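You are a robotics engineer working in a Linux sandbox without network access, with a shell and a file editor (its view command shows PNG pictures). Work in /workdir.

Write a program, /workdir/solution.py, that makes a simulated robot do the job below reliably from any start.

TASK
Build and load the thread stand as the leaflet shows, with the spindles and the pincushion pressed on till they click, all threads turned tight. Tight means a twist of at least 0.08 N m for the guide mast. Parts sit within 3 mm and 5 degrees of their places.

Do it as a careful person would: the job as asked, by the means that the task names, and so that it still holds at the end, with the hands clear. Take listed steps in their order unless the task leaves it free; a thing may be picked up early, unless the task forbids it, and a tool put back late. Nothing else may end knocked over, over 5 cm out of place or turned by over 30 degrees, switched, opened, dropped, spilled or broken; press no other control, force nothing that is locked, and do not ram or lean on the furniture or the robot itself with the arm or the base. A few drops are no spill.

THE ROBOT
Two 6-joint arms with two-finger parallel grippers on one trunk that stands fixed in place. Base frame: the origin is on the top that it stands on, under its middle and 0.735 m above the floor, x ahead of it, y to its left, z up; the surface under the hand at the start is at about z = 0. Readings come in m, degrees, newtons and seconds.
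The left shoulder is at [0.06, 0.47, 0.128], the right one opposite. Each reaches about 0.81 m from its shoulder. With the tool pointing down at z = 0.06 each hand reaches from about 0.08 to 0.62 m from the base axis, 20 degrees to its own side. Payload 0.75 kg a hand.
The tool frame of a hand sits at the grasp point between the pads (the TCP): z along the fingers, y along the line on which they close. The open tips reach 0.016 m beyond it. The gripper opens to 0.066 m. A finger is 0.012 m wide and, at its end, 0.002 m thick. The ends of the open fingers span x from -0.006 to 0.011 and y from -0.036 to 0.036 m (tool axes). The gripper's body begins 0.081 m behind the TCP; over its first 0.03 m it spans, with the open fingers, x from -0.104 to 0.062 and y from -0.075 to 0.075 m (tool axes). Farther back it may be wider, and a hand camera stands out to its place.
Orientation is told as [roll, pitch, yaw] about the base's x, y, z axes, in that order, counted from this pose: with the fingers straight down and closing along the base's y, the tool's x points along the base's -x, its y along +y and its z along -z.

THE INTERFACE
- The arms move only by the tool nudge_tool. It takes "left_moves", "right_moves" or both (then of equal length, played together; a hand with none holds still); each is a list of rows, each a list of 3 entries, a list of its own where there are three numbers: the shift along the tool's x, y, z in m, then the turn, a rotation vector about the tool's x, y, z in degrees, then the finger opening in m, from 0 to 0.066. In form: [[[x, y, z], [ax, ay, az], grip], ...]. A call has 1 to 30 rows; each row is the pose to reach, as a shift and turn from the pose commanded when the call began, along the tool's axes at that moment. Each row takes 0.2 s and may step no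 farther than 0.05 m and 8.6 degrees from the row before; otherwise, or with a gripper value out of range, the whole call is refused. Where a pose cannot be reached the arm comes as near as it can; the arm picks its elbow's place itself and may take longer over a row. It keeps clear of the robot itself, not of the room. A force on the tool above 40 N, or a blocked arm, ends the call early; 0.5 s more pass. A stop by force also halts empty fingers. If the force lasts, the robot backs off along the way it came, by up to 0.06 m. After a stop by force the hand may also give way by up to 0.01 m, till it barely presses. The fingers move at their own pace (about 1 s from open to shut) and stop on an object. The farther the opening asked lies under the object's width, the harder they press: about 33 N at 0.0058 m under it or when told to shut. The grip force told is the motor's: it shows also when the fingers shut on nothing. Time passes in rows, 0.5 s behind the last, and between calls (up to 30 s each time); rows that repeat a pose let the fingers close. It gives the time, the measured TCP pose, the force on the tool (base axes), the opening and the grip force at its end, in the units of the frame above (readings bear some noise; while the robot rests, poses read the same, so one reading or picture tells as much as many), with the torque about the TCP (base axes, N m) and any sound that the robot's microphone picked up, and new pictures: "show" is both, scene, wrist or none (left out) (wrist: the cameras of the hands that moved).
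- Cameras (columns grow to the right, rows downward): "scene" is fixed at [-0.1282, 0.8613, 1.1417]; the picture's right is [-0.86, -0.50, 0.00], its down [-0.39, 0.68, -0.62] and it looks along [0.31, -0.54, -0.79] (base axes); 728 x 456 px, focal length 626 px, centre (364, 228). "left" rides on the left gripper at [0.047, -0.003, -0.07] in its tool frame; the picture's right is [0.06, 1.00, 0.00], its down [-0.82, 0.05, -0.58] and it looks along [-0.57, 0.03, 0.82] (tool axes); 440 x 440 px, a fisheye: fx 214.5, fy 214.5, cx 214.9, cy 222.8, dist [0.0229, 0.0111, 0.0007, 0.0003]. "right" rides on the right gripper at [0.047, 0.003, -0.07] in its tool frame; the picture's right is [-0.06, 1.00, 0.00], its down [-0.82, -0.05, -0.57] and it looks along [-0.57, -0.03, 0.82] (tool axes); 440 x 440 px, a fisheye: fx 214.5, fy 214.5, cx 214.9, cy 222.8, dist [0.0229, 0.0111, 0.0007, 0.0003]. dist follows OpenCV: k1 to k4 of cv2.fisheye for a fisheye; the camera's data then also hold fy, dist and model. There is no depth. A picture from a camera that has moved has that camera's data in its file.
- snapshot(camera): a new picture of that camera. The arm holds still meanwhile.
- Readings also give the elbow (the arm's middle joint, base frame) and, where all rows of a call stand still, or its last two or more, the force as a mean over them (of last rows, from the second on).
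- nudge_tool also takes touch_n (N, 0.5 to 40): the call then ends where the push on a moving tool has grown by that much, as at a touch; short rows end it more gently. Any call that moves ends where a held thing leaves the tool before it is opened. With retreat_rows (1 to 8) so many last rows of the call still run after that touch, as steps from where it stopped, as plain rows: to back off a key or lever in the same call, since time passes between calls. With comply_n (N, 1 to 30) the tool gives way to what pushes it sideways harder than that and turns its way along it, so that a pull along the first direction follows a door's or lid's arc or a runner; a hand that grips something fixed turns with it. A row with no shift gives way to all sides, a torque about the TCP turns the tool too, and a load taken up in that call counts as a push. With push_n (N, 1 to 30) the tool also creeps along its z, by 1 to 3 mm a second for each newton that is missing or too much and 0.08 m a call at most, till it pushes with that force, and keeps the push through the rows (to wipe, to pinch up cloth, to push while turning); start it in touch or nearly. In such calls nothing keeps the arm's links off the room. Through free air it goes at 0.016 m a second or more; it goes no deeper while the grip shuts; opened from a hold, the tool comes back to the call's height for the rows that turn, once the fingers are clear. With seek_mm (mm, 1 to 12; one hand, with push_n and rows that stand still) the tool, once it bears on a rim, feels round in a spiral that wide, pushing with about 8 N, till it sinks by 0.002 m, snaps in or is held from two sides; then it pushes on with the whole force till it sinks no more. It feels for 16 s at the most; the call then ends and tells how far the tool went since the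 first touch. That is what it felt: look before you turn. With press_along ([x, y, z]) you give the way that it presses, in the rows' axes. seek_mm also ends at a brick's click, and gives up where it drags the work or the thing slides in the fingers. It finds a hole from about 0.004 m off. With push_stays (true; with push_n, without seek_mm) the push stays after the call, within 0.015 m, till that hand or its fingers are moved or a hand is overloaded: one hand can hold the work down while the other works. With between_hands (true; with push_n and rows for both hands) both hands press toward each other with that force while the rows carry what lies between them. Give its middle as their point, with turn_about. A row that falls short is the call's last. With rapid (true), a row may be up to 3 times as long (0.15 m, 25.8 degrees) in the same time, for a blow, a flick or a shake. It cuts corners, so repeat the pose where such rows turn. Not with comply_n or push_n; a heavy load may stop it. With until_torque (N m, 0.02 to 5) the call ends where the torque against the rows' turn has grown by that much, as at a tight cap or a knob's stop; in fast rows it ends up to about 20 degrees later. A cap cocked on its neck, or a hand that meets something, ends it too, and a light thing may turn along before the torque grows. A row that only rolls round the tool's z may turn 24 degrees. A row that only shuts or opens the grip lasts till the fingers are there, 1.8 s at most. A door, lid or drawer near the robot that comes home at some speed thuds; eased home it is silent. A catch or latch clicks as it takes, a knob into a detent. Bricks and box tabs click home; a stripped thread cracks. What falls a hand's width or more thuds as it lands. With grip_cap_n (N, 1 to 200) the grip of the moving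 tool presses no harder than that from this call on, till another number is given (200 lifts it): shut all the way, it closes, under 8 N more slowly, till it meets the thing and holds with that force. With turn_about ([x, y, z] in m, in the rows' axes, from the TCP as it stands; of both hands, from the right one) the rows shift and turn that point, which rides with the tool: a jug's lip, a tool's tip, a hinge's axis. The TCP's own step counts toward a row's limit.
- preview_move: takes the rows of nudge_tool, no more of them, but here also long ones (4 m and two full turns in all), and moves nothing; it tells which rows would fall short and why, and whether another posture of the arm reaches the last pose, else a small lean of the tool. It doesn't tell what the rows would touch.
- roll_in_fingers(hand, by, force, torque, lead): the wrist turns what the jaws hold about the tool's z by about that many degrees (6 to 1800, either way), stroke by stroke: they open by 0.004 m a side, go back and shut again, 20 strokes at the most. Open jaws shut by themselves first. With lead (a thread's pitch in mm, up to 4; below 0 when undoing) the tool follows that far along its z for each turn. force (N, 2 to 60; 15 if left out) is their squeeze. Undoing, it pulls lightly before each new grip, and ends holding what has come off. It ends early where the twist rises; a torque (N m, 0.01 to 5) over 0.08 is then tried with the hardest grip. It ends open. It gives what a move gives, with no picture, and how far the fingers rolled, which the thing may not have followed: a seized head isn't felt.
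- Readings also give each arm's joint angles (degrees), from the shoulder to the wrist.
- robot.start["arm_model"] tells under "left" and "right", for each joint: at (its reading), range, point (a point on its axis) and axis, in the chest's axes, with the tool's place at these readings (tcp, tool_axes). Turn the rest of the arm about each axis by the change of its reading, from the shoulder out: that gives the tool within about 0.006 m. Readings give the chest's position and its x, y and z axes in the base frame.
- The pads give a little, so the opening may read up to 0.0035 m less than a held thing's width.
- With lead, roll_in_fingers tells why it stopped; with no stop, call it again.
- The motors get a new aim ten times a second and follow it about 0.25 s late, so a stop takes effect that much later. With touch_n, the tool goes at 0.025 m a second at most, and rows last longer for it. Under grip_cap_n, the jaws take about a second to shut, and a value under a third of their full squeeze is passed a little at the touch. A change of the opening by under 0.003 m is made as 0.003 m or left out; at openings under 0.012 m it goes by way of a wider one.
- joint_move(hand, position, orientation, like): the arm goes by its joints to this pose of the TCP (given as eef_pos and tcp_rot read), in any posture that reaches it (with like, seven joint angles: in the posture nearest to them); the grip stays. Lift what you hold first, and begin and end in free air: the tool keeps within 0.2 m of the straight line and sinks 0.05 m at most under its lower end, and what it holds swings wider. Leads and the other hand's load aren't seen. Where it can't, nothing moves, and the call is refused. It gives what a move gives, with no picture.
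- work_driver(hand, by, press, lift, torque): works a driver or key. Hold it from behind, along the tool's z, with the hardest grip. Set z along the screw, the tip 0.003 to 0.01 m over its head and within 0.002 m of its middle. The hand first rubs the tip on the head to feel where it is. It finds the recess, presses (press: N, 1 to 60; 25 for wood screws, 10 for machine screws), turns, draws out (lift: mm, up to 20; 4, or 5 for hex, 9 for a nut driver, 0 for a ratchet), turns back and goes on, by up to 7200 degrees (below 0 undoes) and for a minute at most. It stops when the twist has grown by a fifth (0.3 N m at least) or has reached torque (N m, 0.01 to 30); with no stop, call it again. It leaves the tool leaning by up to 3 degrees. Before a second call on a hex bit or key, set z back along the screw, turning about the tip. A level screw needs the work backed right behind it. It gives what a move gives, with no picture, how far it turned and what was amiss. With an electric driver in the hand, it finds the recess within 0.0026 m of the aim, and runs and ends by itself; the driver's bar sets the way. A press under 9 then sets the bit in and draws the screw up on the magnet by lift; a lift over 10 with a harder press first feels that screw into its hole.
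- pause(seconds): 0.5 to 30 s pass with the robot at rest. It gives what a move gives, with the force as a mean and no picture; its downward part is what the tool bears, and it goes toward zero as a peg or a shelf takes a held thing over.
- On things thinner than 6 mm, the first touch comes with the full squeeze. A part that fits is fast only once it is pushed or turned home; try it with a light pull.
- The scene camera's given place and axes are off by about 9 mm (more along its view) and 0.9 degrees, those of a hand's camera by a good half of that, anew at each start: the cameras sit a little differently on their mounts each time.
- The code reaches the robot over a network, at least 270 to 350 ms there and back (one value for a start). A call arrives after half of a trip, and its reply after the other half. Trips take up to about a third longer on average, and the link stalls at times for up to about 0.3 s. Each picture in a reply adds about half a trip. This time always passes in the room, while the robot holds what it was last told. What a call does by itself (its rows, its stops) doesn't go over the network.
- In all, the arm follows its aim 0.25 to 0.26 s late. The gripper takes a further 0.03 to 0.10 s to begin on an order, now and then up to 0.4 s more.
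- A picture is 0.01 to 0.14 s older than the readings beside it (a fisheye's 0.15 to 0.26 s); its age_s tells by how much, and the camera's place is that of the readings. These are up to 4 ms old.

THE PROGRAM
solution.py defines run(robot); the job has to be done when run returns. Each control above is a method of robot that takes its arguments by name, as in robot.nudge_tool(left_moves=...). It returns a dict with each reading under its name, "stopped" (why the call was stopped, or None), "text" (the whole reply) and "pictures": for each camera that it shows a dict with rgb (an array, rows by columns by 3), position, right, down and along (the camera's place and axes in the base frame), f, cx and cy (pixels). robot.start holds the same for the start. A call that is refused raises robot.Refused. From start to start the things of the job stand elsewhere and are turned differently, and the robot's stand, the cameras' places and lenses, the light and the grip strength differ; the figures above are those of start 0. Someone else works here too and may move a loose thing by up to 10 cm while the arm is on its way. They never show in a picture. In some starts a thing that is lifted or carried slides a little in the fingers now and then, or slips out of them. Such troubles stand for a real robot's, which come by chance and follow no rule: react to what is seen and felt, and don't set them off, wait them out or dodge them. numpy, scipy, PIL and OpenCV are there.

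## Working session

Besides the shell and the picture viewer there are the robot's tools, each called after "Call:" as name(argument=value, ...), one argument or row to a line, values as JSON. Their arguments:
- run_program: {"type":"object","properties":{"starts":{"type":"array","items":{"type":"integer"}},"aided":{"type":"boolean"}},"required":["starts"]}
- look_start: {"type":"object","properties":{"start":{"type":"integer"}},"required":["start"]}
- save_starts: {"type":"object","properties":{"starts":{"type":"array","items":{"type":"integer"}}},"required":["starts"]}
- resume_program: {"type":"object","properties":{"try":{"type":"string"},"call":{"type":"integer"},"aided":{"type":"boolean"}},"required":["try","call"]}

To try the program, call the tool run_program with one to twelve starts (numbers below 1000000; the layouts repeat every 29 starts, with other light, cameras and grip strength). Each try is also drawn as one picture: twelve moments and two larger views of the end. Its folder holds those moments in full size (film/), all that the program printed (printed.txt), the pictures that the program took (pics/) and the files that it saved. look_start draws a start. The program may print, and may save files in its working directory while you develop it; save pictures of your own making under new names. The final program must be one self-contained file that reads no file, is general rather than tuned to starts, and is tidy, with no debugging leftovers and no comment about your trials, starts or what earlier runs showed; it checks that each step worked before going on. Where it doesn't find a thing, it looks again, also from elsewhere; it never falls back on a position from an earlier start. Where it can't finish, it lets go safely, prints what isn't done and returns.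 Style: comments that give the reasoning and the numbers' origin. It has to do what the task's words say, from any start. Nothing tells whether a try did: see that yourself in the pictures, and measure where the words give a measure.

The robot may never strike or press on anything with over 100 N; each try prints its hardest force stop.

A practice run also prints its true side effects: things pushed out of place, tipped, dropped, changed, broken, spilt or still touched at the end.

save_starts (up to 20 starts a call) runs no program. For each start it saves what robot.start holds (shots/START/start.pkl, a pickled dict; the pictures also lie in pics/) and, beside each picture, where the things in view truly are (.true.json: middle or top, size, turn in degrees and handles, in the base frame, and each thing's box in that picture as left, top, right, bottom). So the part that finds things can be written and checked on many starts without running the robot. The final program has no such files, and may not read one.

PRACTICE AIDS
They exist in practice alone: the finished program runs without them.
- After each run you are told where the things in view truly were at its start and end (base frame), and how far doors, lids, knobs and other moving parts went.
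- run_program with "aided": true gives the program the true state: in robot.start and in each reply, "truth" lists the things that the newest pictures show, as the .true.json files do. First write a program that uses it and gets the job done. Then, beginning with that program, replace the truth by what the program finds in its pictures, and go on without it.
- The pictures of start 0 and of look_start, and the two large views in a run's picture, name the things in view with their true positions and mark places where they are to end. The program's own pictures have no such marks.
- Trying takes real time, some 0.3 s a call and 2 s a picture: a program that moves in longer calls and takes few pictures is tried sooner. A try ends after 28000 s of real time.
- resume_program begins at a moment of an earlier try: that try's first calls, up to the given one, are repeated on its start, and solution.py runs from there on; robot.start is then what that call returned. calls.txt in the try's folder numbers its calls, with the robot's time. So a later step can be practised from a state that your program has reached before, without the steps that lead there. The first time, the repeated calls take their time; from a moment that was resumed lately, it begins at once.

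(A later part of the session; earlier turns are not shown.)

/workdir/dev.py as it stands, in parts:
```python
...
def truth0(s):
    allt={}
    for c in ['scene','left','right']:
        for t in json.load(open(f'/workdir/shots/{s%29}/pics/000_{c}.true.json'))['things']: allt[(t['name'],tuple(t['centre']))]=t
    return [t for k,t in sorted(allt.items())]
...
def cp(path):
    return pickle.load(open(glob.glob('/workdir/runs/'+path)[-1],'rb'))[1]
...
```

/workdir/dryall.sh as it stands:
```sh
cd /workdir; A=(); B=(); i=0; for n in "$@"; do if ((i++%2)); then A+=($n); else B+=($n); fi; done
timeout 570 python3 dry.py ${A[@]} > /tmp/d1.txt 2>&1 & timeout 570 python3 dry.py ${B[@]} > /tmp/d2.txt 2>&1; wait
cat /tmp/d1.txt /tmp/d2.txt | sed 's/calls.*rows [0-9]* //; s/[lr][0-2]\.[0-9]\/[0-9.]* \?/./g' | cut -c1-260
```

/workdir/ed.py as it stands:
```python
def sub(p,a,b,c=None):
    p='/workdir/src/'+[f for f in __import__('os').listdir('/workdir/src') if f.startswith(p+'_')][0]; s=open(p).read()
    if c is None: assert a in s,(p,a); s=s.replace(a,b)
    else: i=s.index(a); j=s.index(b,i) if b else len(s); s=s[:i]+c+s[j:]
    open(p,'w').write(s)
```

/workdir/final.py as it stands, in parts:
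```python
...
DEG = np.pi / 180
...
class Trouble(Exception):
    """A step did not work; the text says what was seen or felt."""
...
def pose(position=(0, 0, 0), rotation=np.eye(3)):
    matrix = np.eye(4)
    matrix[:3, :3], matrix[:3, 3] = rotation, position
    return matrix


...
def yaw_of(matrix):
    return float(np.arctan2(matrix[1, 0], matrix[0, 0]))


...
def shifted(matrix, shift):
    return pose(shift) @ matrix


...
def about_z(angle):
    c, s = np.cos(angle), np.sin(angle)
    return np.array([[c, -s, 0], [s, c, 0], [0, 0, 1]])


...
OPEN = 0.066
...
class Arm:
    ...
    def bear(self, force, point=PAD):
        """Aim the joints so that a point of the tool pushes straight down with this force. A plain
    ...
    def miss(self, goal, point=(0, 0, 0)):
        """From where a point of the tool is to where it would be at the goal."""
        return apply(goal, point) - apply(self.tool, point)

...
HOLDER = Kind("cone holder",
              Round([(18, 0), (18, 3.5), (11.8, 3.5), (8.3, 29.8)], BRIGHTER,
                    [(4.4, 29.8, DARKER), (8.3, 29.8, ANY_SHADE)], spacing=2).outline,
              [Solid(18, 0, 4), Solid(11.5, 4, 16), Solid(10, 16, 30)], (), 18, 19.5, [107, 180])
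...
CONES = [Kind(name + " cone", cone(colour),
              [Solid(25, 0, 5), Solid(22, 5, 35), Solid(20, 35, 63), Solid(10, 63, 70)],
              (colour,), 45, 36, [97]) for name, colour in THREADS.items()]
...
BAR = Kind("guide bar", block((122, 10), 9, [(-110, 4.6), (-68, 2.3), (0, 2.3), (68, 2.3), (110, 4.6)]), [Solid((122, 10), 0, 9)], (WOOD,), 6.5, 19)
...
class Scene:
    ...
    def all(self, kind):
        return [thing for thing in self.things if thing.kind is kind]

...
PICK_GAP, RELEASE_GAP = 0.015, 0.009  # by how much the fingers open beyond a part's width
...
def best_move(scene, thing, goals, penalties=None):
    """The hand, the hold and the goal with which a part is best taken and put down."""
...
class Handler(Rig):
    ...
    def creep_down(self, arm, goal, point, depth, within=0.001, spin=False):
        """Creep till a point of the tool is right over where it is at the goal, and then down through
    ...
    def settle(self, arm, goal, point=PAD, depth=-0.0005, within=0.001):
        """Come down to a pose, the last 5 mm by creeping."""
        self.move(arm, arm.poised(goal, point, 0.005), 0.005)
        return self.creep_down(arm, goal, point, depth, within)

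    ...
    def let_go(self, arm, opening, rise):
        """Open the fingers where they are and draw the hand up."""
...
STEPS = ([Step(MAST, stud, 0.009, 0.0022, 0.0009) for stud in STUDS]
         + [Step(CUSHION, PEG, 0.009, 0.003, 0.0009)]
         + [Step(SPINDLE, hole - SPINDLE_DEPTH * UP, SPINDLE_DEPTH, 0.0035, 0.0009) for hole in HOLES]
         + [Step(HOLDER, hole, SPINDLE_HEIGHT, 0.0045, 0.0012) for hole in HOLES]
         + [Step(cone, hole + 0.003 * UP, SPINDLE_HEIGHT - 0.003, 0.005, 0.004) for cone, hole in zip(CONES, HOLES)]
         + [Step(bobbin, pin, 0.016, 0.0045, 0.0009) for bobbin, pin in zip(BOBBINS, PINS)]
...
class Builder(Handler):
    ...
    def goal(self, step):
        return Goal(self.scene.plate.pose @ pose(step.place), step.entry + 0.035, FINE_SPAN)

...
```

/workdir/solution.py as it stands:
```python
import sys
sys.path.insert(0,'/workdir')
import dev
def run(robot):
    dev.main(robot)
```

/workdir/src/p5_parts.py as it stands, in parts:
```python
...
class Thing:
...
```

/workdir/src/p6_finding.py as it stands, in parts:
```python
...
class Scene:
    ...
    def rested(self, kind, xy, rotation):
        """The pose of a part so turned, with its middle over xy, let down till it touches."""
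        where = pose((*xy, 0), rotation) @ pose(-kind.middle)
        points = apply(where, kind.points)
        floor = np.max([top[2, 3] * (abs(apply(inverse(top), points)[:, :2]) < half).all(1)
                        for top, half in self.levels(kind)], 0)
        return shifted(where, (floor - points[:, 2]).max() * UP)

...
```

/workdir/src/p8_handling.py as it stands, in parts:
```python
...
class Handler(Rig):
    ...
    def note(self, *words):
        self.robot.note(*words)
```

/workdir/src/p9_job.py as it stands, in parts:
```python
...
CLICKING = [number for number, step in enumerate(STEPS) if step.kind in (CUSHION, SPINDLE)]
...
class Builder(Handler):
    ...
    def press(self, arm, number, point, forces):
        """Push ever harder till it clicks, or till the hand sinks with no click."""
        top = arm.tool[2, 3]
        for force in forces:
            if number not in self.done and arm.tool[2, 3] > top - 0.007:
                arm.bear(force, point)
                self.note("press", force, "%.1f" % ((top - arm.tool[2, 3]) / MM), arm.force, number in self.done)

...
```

```bash
cd /workdir && python3 - <<'E'
from ed import sub
sub('p9','''        # A holder fits so closely''','''        self.note("down", kind.name''','''        if kind in CONES:
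            # It creeps over the holder's top, as it would ram that if it were a little off.
            if self.settle(arm, shifted(home, 0.03 * UP), foot, 0.012) < 0.007:
                raise Trouble(f"the {kind.name} sticks on its holder")
        elif kind not in (MAST, HOLDER):
            if self.creep_down(arm, home, foot, 0.007, np.inf) > 0.007 and kind is BAR:
                raise Trouble("the guide bar finds nothing to rest on")
            if number in CLICKING:
                self.press(arm, number, foot, (8, 12, 16, 20))
            if arm.miss(home)[2] < -0.008 and number not in self.done:
                raise Trouble(f"the {kind.name} sticks on its way down")
''')
E
grep -n "miss(home)\[2\] > -0.018" bak/src_run034/p9_job.py; cat runs/034_start84/printed.txt; grep -n "bar\|TROUBLE" runs/034_start84/trace.txt | cut -c1-170 | head -70
```

```text
227:            if arm.miss(home)[2] > -0.018:
pincushion: the pincushion is no longer where it was
blue cone: the blue cone slipped out of the right hand
blue cone: the blue cone is no longer where it was
blue cone: the blue cone is no longer where it was
blue cone: no blue cone is found
blue cone: the blue cone is no longer where it was
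pink cone: the pink cone slipped out of the left hand
pink cone: the pink cone slipped out of the left hand
guide bar: no hand can move the guide bar as it seems to lie
guide bar: no hand can move the guide bar as it seems to lie
guide bar: no hand can move the guide bar as it seems to lie
guide bar: no hand can move the guide bar as it seems to lie
DONE
calls 1429 cpu 342 t 2768.5
74:  # found guide bar [185.85 173.53   7.84] tilt 29 merit 0.70
413:  # TROUBLE the pincushion is no longer where it was
1214:  # TROUBLE the blue cone slipped out of the right hand
1245:  # TROUBLE the blue cone is no longer where it was
1275:  # TROUBLE the blue cone is no longer where it was
1375:  # TROUBLE no blue cone is found
1454:  # TROUBLE the blue cone is no longer where it was
1865:  # TROUBLE the pink cone slipped out of the left hand
2015:  # TROUBLE the pink cone slipped out of the left hand
2637:  # fetch guide bar None inf/0.0
2638:  # TROUBLE no hand can move the guide bar as it seems to lie
2645:  # found guide bar [189.75 173.12   4.08] tilt 1 merit 0.79
2646:  # fetch guide bar None inf/0.5
2647:  # TROUBLE no hand can move the guide bar as it seems to lie
2655:  # found guide bar [189.74 173.04   4.5 ] tilt 0 merit 0.82
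2656:  # fetch guide bar None inf/0.6
2657:  # TROUBLE no hand can move the guide bar as it seems to lie
2665:  # found guide bar [189.57 171.99   4.5 ] tilt 0 merit 0.77
2666:  # fetch guide bar None inf/0.0
2667:  # TROUBLE no hand can move the guide bar as it seems to lie
2674:  # found guide bar [190.   173.56  13.5 ] tilt 0 merit 0.82
2675:  # fetch guide bar left 1.6/0.8
2680:  # sight guide bar [-0.16 -0.7  -9.36] tilt 3 merit 0.82
2684:  # sight guide bar [-0.43 -0.22  0.36] tilt 0 merit 0.91
2700:  # pick guide bar left [ 1.06 -0.38  0.42] lean 0
2705:  # in hand guide bar [ 0.7 -0.1  0.2  0.  -0.1  0.2] 0.96 0.96
2709:  # in hand guide bar [-0.  0. -0.  0. -0.  0.] 0.94 0.94
2713:  # in hand guide bar [-0.  0.  0.  0. -0. -0.] 0.95 0.95
2769:  # peck guide bar 0 [ 0.31 -0.33] sunk 12.5 [ 1.8 -3.4  2.6]
2778:  # down guide bar [-0.01 -0.1   1.18] [ 2.2 -2.4  8.8]
2784:  # seated guide bar [ 0.49 -0.62 -1.23] 0.88
```

```bash
cd /workdir && cat > t108.py <<'E'
from dev import *
for s in range(29):
    T=truth0(s)
    bar=[t for t in T if 'bar' in t['name']]
    mat=[t for t in T if 'mat' in t['name']]
    print(s,[(np.round(np.array(t['centre'])*1e3,1).tolist(),t.get('size'),t.get('turn_deg',t.get('turn'))) for t in bar][:1],[(t['centre']) for t in mat][:1])
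print(bar[0])
E
python3 t108.py
```

```text
0 [([304.0, 413.0, 14.0], [0.244, 0.02, 0.009], None)] []
1 [([211.0, 151.0, 14.0], [0.244, 0.02, 0.009], None)] []
2 [([250.0, 283.0, 14.0], [0.244, 0.02, 0.009], None)] []
3 [([249.0, 126.0, 14.0], [0.244, 0.02, 0.009], None)] []
4 [([224.0, 317.0, 14.0], [0.244, 0.02, 0.009], None)] []
5 [([185.0, 329.0, 12.0], [0.244, 0.02, 0.009], None)] []
6 [([235.0, 194.0, 14.0], [0.244, 0.02, 0.009], None)] []
7 [([226.0, 260.0, 14.0], [0.244, 0.02, 0.009], None)] []
8 [([212.0, 276.0, 14.0], [0.244, 0.02, 0.009], None)] []
9 [([188.0, 212.0, 11.0], [0.244, 0.02, 0.009], None)] []
10 [([255.0, 154.0, 14.0], [0.244, 0.02, 0.009], None)] []
11 [([188.0, 274.0, 10.0], [0.244, 0.02, 0.009], None)] []
12 [([186.0, 271.0, 12.0], [0.244, 0.02, 0.009], None)] []
13 [([249.0, 288.0, 14.0], [0.244, 0.02, 0.009], None)] []
14 [([184.0, 158.0, 12.0], [0.244, 0.02, 0.009], None)] []
15 [([147.0, 117.0, 5.0], [0.244, 0.02, 0.009], None)] []
16 [([239.0, 373.0, 14.0], [0.244, 0.02, 0.009], None)] []
17 [([296.0, 414.0, 14.0], [0.244, 0.02, 0.009], None)] []
18 [([258.0, 343.0, 14.0], [0.244, 0.02, 0.009], None)] []
19 [([221.0, 305.0, 14.0], [0.244, 0.02, 0.009], None)] []
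20 [([238.0, 349.0, 14.0], [0.244, 0.02, 0.009], None)] []
21 [([188.0, 296.0, 12.0], [0.244, 0.02, 0.009], None)] []
22 [([265.0, 439.0, 14.0], [0.244, 0.02, 0.009], None)] []
23 [([258.0, 96.0, 14.0], [0.244, 0.02, 0.009], None)] []
24 [([234.0, 273.0, 14.0], [0.244, 0.02, 0.009], None)] []
25 [([229.0, 303.0, 14.0], [0.244, 0.02, 0.009], None)] []
26 [([187.0, 175.0, 9.0], [0.244, 0.02, 0.009], None)] []
27 [([291.0, 430.0, 14.0], [0.244, 0.02, 0.009], None)] []
28 [([232.0, 387.0, 14.0], [0.244, 0.02, 0.009], None)] []
{'name': 'thread guide bar', 'centre': [0.232, 0.387, 0.014], 'size': [0.244, 0.02, 0.009], 'yaw': 56.0, 'tilt': 0, 'foot_top_z': [0.009, 0.018]}
```

```bash
cd /workdir && cat > t108.py <<'E'
from dev import *
for s in (5,9,11,12,14,15,21,26):
    T=truth0(s)
    print(s,[t for t in T if 'bar' in t['name']][0])
b=cp('034_start84/cp_trouble15_1352.pkl')
print(b.scene.mat[:3,3],yaw_of(b.scene.mat)/DEG,MAT_HALF)
b=cp('034_start84/cp_found*')
t=b.scene.all(BAR)[0]; print(t.pose, b.scene.mat[:3,3],yaw_of(b.scene.mat)/DEG)
E
python3 t108.py; ls runs/034_start84/ | grep -v "^ov_" | head -60; ls runs/034_start84/ov_*bar*
```

```text
5 {'name': 'thread guide bar', 'centre': [0.185, 0.329, 0.012], 'size': [0.244, 0.02, 0.009], 'yaw': -158.0, 'tilt': 4, 'foot_top_z': [0.0, 0.025]}
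9 {'name': 'thread guide bar', 'centre': [0.188, 0.212, 0.011], 'size': [0.244, 0.02, 0.009], 'yaw': -64.0, 'tilt': 6, 'foot_top_z': [0.0, 0.022], 'box': [415, 57, 452, 101]}
11 {'name': 'thread guide bar', 'centre': [0.188, 0.274, 0.01], 'size': [0.244, 0.02, 0.009], 'yaw': -99.0, 'tilt': 11, 'foot_top_z': [0.0, 0.019], 'box': [403, 55, 454, 107]}
12 {'name': 'thread guide bar', 'centre': [0.186, 0.271, 0.012], 'size': [0.244, 0.02, 0.009], 'yaw': -32.0, 'tilt': 4, 'foot_top_z': [0.0, 0.024], 'box': [391, 56, 465, 157]}
14 {'name': 'thread guide bar', 'centre': [0.184, 0.158, 0.012], 'size': [0.244, 0.02, 0.009], 'yaw': 156.0, 'tilt': 4, 'foot_top_z': [0.0, 0.024], 'box': [343, -7, 463, 143]}
15 {'name': 'thread guide bar', 'centre': [0.147, 0.117, 0.005], 'size': [0.244, 0.02, 0.009], 'yaw': 81.0, 'tilt': 0, 'foot_top_z': [0.0, 0.009], 'box': [275, 20, 416, 86]}
21 {'name': 'thread guide bar', 'centre': [0.188, 0.296, 0.012], 'size': [0.244, 0.02, 0.009], 'yaw': 153.0, 'tilt': 4, 'foot_top_z': [0.0, 0.024], 'box': [404, 53, 461, 136]}
26 {'name': 'thread guide bar', 'centre': [0.187, 0.175, 0.009], 'size': [0.244, 0.02, 0.009], 'yaw': -96.0, 'tilt': 28, 'foot_top_z': [0.0, 0.017], 'box': [351, 41, 449, 108]}
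[0.38 0.05 0.01] -89.95775888895373 [0.43 0.17]
[[ 0.11 -0.86 -0.49  0.19]
 [ 0.99  0.1   0.05  0.17]
 [ 0.   -0.49  0.87  0.  ]
 [ 0.    0.    0.    1.  ]] [0.38 0.05 0.01] -90.0450494500864
calls.txt
cp_found_41.pkl
cp_step0_145.pkl
cp_step10_920.pkl
cp_step11_1137.pkl
cp_step12_1187.pkl
cp_step13_1272.pkl
cp_step14_1352.pkl
cp_step15_1426.pkl
cp_step1_226.pkl
cp_step2_346.pkl
cp_step3_398.pkl
cp_step4_457.pkl
cp_step5_501.pkl
cp_step6_542.pkl
cp_step7_583.pkl
cp_step8_620.pkl
cp_step9_852.pkl
cp_trouble11_1037.pkl
cp_trouble11_960.pkl
cp_trouble15_1352.pkl
cp_trouble15_1356.pkl
cp_trouble15_1361.pkl
cp_trouble15_1366.pkl
cp_trouble2_232.pkl
cp_trouble9_633.pkl
cp_trouble9_646.pkl
cp_trouble9_658.pkl
cp_trouble9_710.pkl
cp_trouble9_750.pkl
film
film.png
log.pkl
pics
printed.txt
solution.py
trace.txt
runs/034_start84/ov_1373_guide_bar.jpg
runs/034_start84/ov_1375_guide_bar.jpg
runs/034_start84/ov_1386_guide_bar.jpg
runs/034_start84/ov_1388_guide_bar.jpg
runs/034_start84/ov_1390_guide_bar.jpg
runs/034_start84/ov_1426_guide_bar.jpg
```

```bash
cd /workdir && python3 - <<'E'
from ed import sub
sub('p8','''    def let_go(self, arm, opening, rise):
        """Open the fingers where they are and draw the hand up."""
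        arm.bear(0)
''','''    def let_go(self, arm, opening, rise, pushing=True):
        """Stop pushing, open the fingers where they are and draw the hand up."""
        if pushing:
            arm.bear(0)
''')
sub('p9','''            self.let_go(arm, kind.width + RELEASE_GAP, 0.07)
''','''            # A holder or a cone fits so closely that the hand would pry the spindle loose; it slides home by itself.
            self.let_go(arm, kind.width + RELEASE_GAP, 0.07, pushing=kind not in (HOLDER, *CONES))
''')
sub('p7','''    across = thing.kind.width if thing.tilt < 50 * DEG else 2 * thing.kind.radius
    return min(OPEN, across + PICK_GAP)
''','''    if thing.kind is BAR:  # it can be taken only across, where the mat's edge may leave little room
        return BAR.width + RELEASE_GAP
    return min(OPEN, PICK_GAP + (thing.kind.width if thing.tilt < 50 * DEG else 2 * thing.kind.radius))
''')
E
cat > t109.py <<'E'
from dev import *
b=cp('034_start84/cp_trouble15_1361.pkl')
b.scene.things+=[Thing(BAR,b.scene.rested(BAR,(0.1897,0.173),about_z(-96*DEG)))]
t=b.scene.all(BAR)[0]
for x in (0.1897,0.191,0.192,0.194):
    t.pose=b.scene.rested(BAR,(x,0.173),about_z(-96*DEG)); t.pose[2,3]=0
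    m=best_move(b.scene,t,[b.goal(STEPS[15])]); print(x,m.cost,m.hand)
E
python3 t109.py; python3 build.py; time bash dryall.sh 26 5
```

```text
0.1897 1.599787298353108 left
0.191 2.267355571794425 left
0.192 2.2674916351282404 left
0.194 inf None
unused: []
2463 lines; 45 over 120
Traceback (most recent call last):
  File "/workdir/dry.py", line 62, in <module>
    try: b.build(); res='ok'
         ~~~~~~~^^
  File "/workdir/src/p9_job.py", line 360, in build
    self.advance(number)
    ~~~~~~~~~~~~^^^^^^^^
  File "/workdir/src/p9_job.py", line 297, in advance
    arm = self.mount(number)
  File "/workdir/src/p9_job.py", line 242, in mount
    self.let_go(arm, kind.width + RELEASE_GAP, 0.07, pushing=kind not in (HOLDER, *CONES))
    ~~~~~~~~~~~^^^^^^^^^^^^^^^^^^^^^^^^^^^^^^^^^^^^^^^^^^^^^^^^^^^^^^^^^^^^^^^^^^^^^^^^^^^
TypeError: Dry.let_go() got an unexpected keyword argument 'pushing'
Traceback (most recent call last):
  File "/workdir/dry.py", line 62, in <module>
    try: b.build(); res='ok'
         ~~~~~~~^^
  File "/workdir/src/p9_job.py", line 360, in build
    self.advance(number)
    ~~~~~~~~~~~~^^^^^^^^
  File "/workdir/src/p9_job.py", line 297, in advance
    arm = self.mount(number)
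  File "/workdir/src/p9_job.py", line 242, in mount
    self.let_go(arm, kind.width + RELEASE_GAP, 0.07, pushing=kind not in (HOLDER, *CONES))
    ~~~~~~~~~~~^^^^^^^^^^^^^^^^^^^^^^^^^^^^^^^^^^^^^^^^^^^^^^^^^^^^^^^^^^^^^^^^^^^^^^^^^^^
TypeError: Dry.let_go() got an unexpected keyword argument 'pushing'
real	0m19.630s
user	0m35.392s
sys	0m0.162s
```

```bash
cd /workdir && grep -n "let_go" dry.py; sed -i 's/def let_go(\(s[a-z]*\),arm,opening,rise)/def let_go(\1,arm,opening,rise,pushing=True)/' dry.py; grep -n "let_go" dry.py; time bash dryall.sh 26 5 2>&1 | cut -c1-200; cat src/p0_head.py
```

```text
40:    def let_go(s,arm,*a): s.robot.held.pop(arm.hand,0); return Builder.let_go(s,arm,*a)
40:    def let_go(s,arm,*a): s.robot.held.pop(arm.hand,0); return Builder.let_go(s,arm,*a)
Traceback (most recent call last):
  File "/workdir/dry.py", line 62, in <module>
    try: b.build(); res='ok'
         ~~~~~~~^^
  File "/workdir/src/p9_job.py", line 360, in build
    self.advance(number)
    ~~~~~~~~~~~~^^^^^^^^
  File "/workdir/src/p9_job.py", line 297, in advance
    arm = self.mount(number)
  File "/workdir/src/p9_job.py", line 242, in mount
    self.let_go(arm, kind.width + RELEASE_GAP, 0.07, pushing=kind not in (HOLDER, *CONES))
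    ~~~~~~~~~~~^^^^^^^^^^^^^^^^^^^^^^^^^^^^^^^^^^^^^^^^^^^^^^^^^^^^^^^^^^^^^^^^^^^^^^^^^^^
TypeError: Dry.let_go() got an unexpected keyword argument 'pushing'
Traceback (most recent call last):
  File "/workdir/dry.py", line 62, in <module>
    try: b.build(); res='ok'
         ~~~~~~~^^
  File "/workdir/src/p9_job.py", line 360, in build
    self.advance(number)
    ~~~~~~~~~~~~^^^^^^^^
  File "/workdir/src/p9_job.py", line 297, in advance
    arm = self.mount(number)
  File "/workdir/src/p9_job.py", line 242, in mount
    self.let_go(arm, kind.width + RELEASE_GAP, 0.07, pushing=kind not in (HOLDER, *CONES))
    ~~~~~~~~~~~^^^^^^^^^^^^^^^^^^^^^^^^^^^^^^^^^^^^^^^^^^^^^^^^^^^^^^^^^^^^^^^^^^^^^^^^^^^
TypeError: Dry.let_go() got an unexpected keyword argument 'pushing'
"""Builds and loads the thread stand, in the order of its leaflet: two masts are screwed onto the
studs, the pincushion and three spindles are pressed on till they click, and the cone holders, the
cones, the bobbins and the guide bar are put on.

The arms are soft and their readings some degrees off, while the parts fit within a millimetre.
So the hands' cameras calibrate the arms all the time, against the mat and the stand's base, and
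each part is looked at before it is taken, in the hand and in its place. What goes wrong raises
Trouble; the hands then back off, look round for whatever is missing, and try the step again.
"""
real	0m17.987s
user	0m32.802s
sys	0m0.100s
```

```bash
cd /workdir && sed -i '40s/.*/    def let_go(s,arm,*a,**k): s.robot.held.pop(arm.hand,0); return Builder.let_go(s,arm,*a,**k)/' dry.py; time bash dryall.sh 26 5 2>&1 | cut -c1-200; python3 build.py; head -40 final.py; cp final.py solution.py; cp -r src bak/src_run035
```

```text
5 ok 58s |  [324. 160.] 105 ['cone'] 0.0; aside cohol0.4 pir0.6 blcor1.2 becor0.9 picor1.3 blbor0.6 bebor0.9 pibor0.8 | cost ..l3.4/0.0 ........l4.8/0.0 ..l6.2/0.4 ....
26 ok 49s |  [300. 112.] 75 [] 0.0; aside pir2.7 pil4.5 bebor0.8 pibor0.9 | cost ............r3.2/1.0 r6.8/0.3 ...
unused: []
2463 lines; 45 over 120
"""Builds and loads the thread stand, in the order of its leaflet: two masts are screwed onto the
studs, the pincushion and three spindles are pressed on till they click, and the cone holders, the
cones, the bobbins and the guide bar are put on.

The arms are soft and their readings some degrees off, while the parts fit within a millimetre.
So the hands' cameras calibrate the arms all the time, against the mat and the stand's base, and
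each part is looked at before it is taken, in the hand and in its place. What goes wrong raises
Trouble; the hands then back off, look round for whatever is missing, and try the step again.
"""
import contextlib
import copy
import itertools
import re
from collections import namedtuple

import cv2
import numpy as np
from scipy.ndimage import gaussian_filter, gaussian_filter1d, maximum_filter1d
from scipy.spatial.transform import Rotation

cv2.setNumThreads(1)

# ----------------------------------------------------------------------------
# Rigid motions. A pose is a 4 x 4 matrix; lengths are in m, angles in radians.
# ----------------------------------------------------------------------------
MM = 1e-3
DEG = np.pi / 180
EX, EY, UP = np.eye(3)


class Trouble(Exception):
    """A step did not work; the text says what was seen or felt."""


def unit(v):
    return np.asarray(v, float) / (np.linalg.norm(v, axis=-1, keepdims=True) + 1e-12)


def norm(v):
    return float(np.linalg.norm(v))
real	0m58.664s
user	1m46.530s
sys	0m0.190s
```

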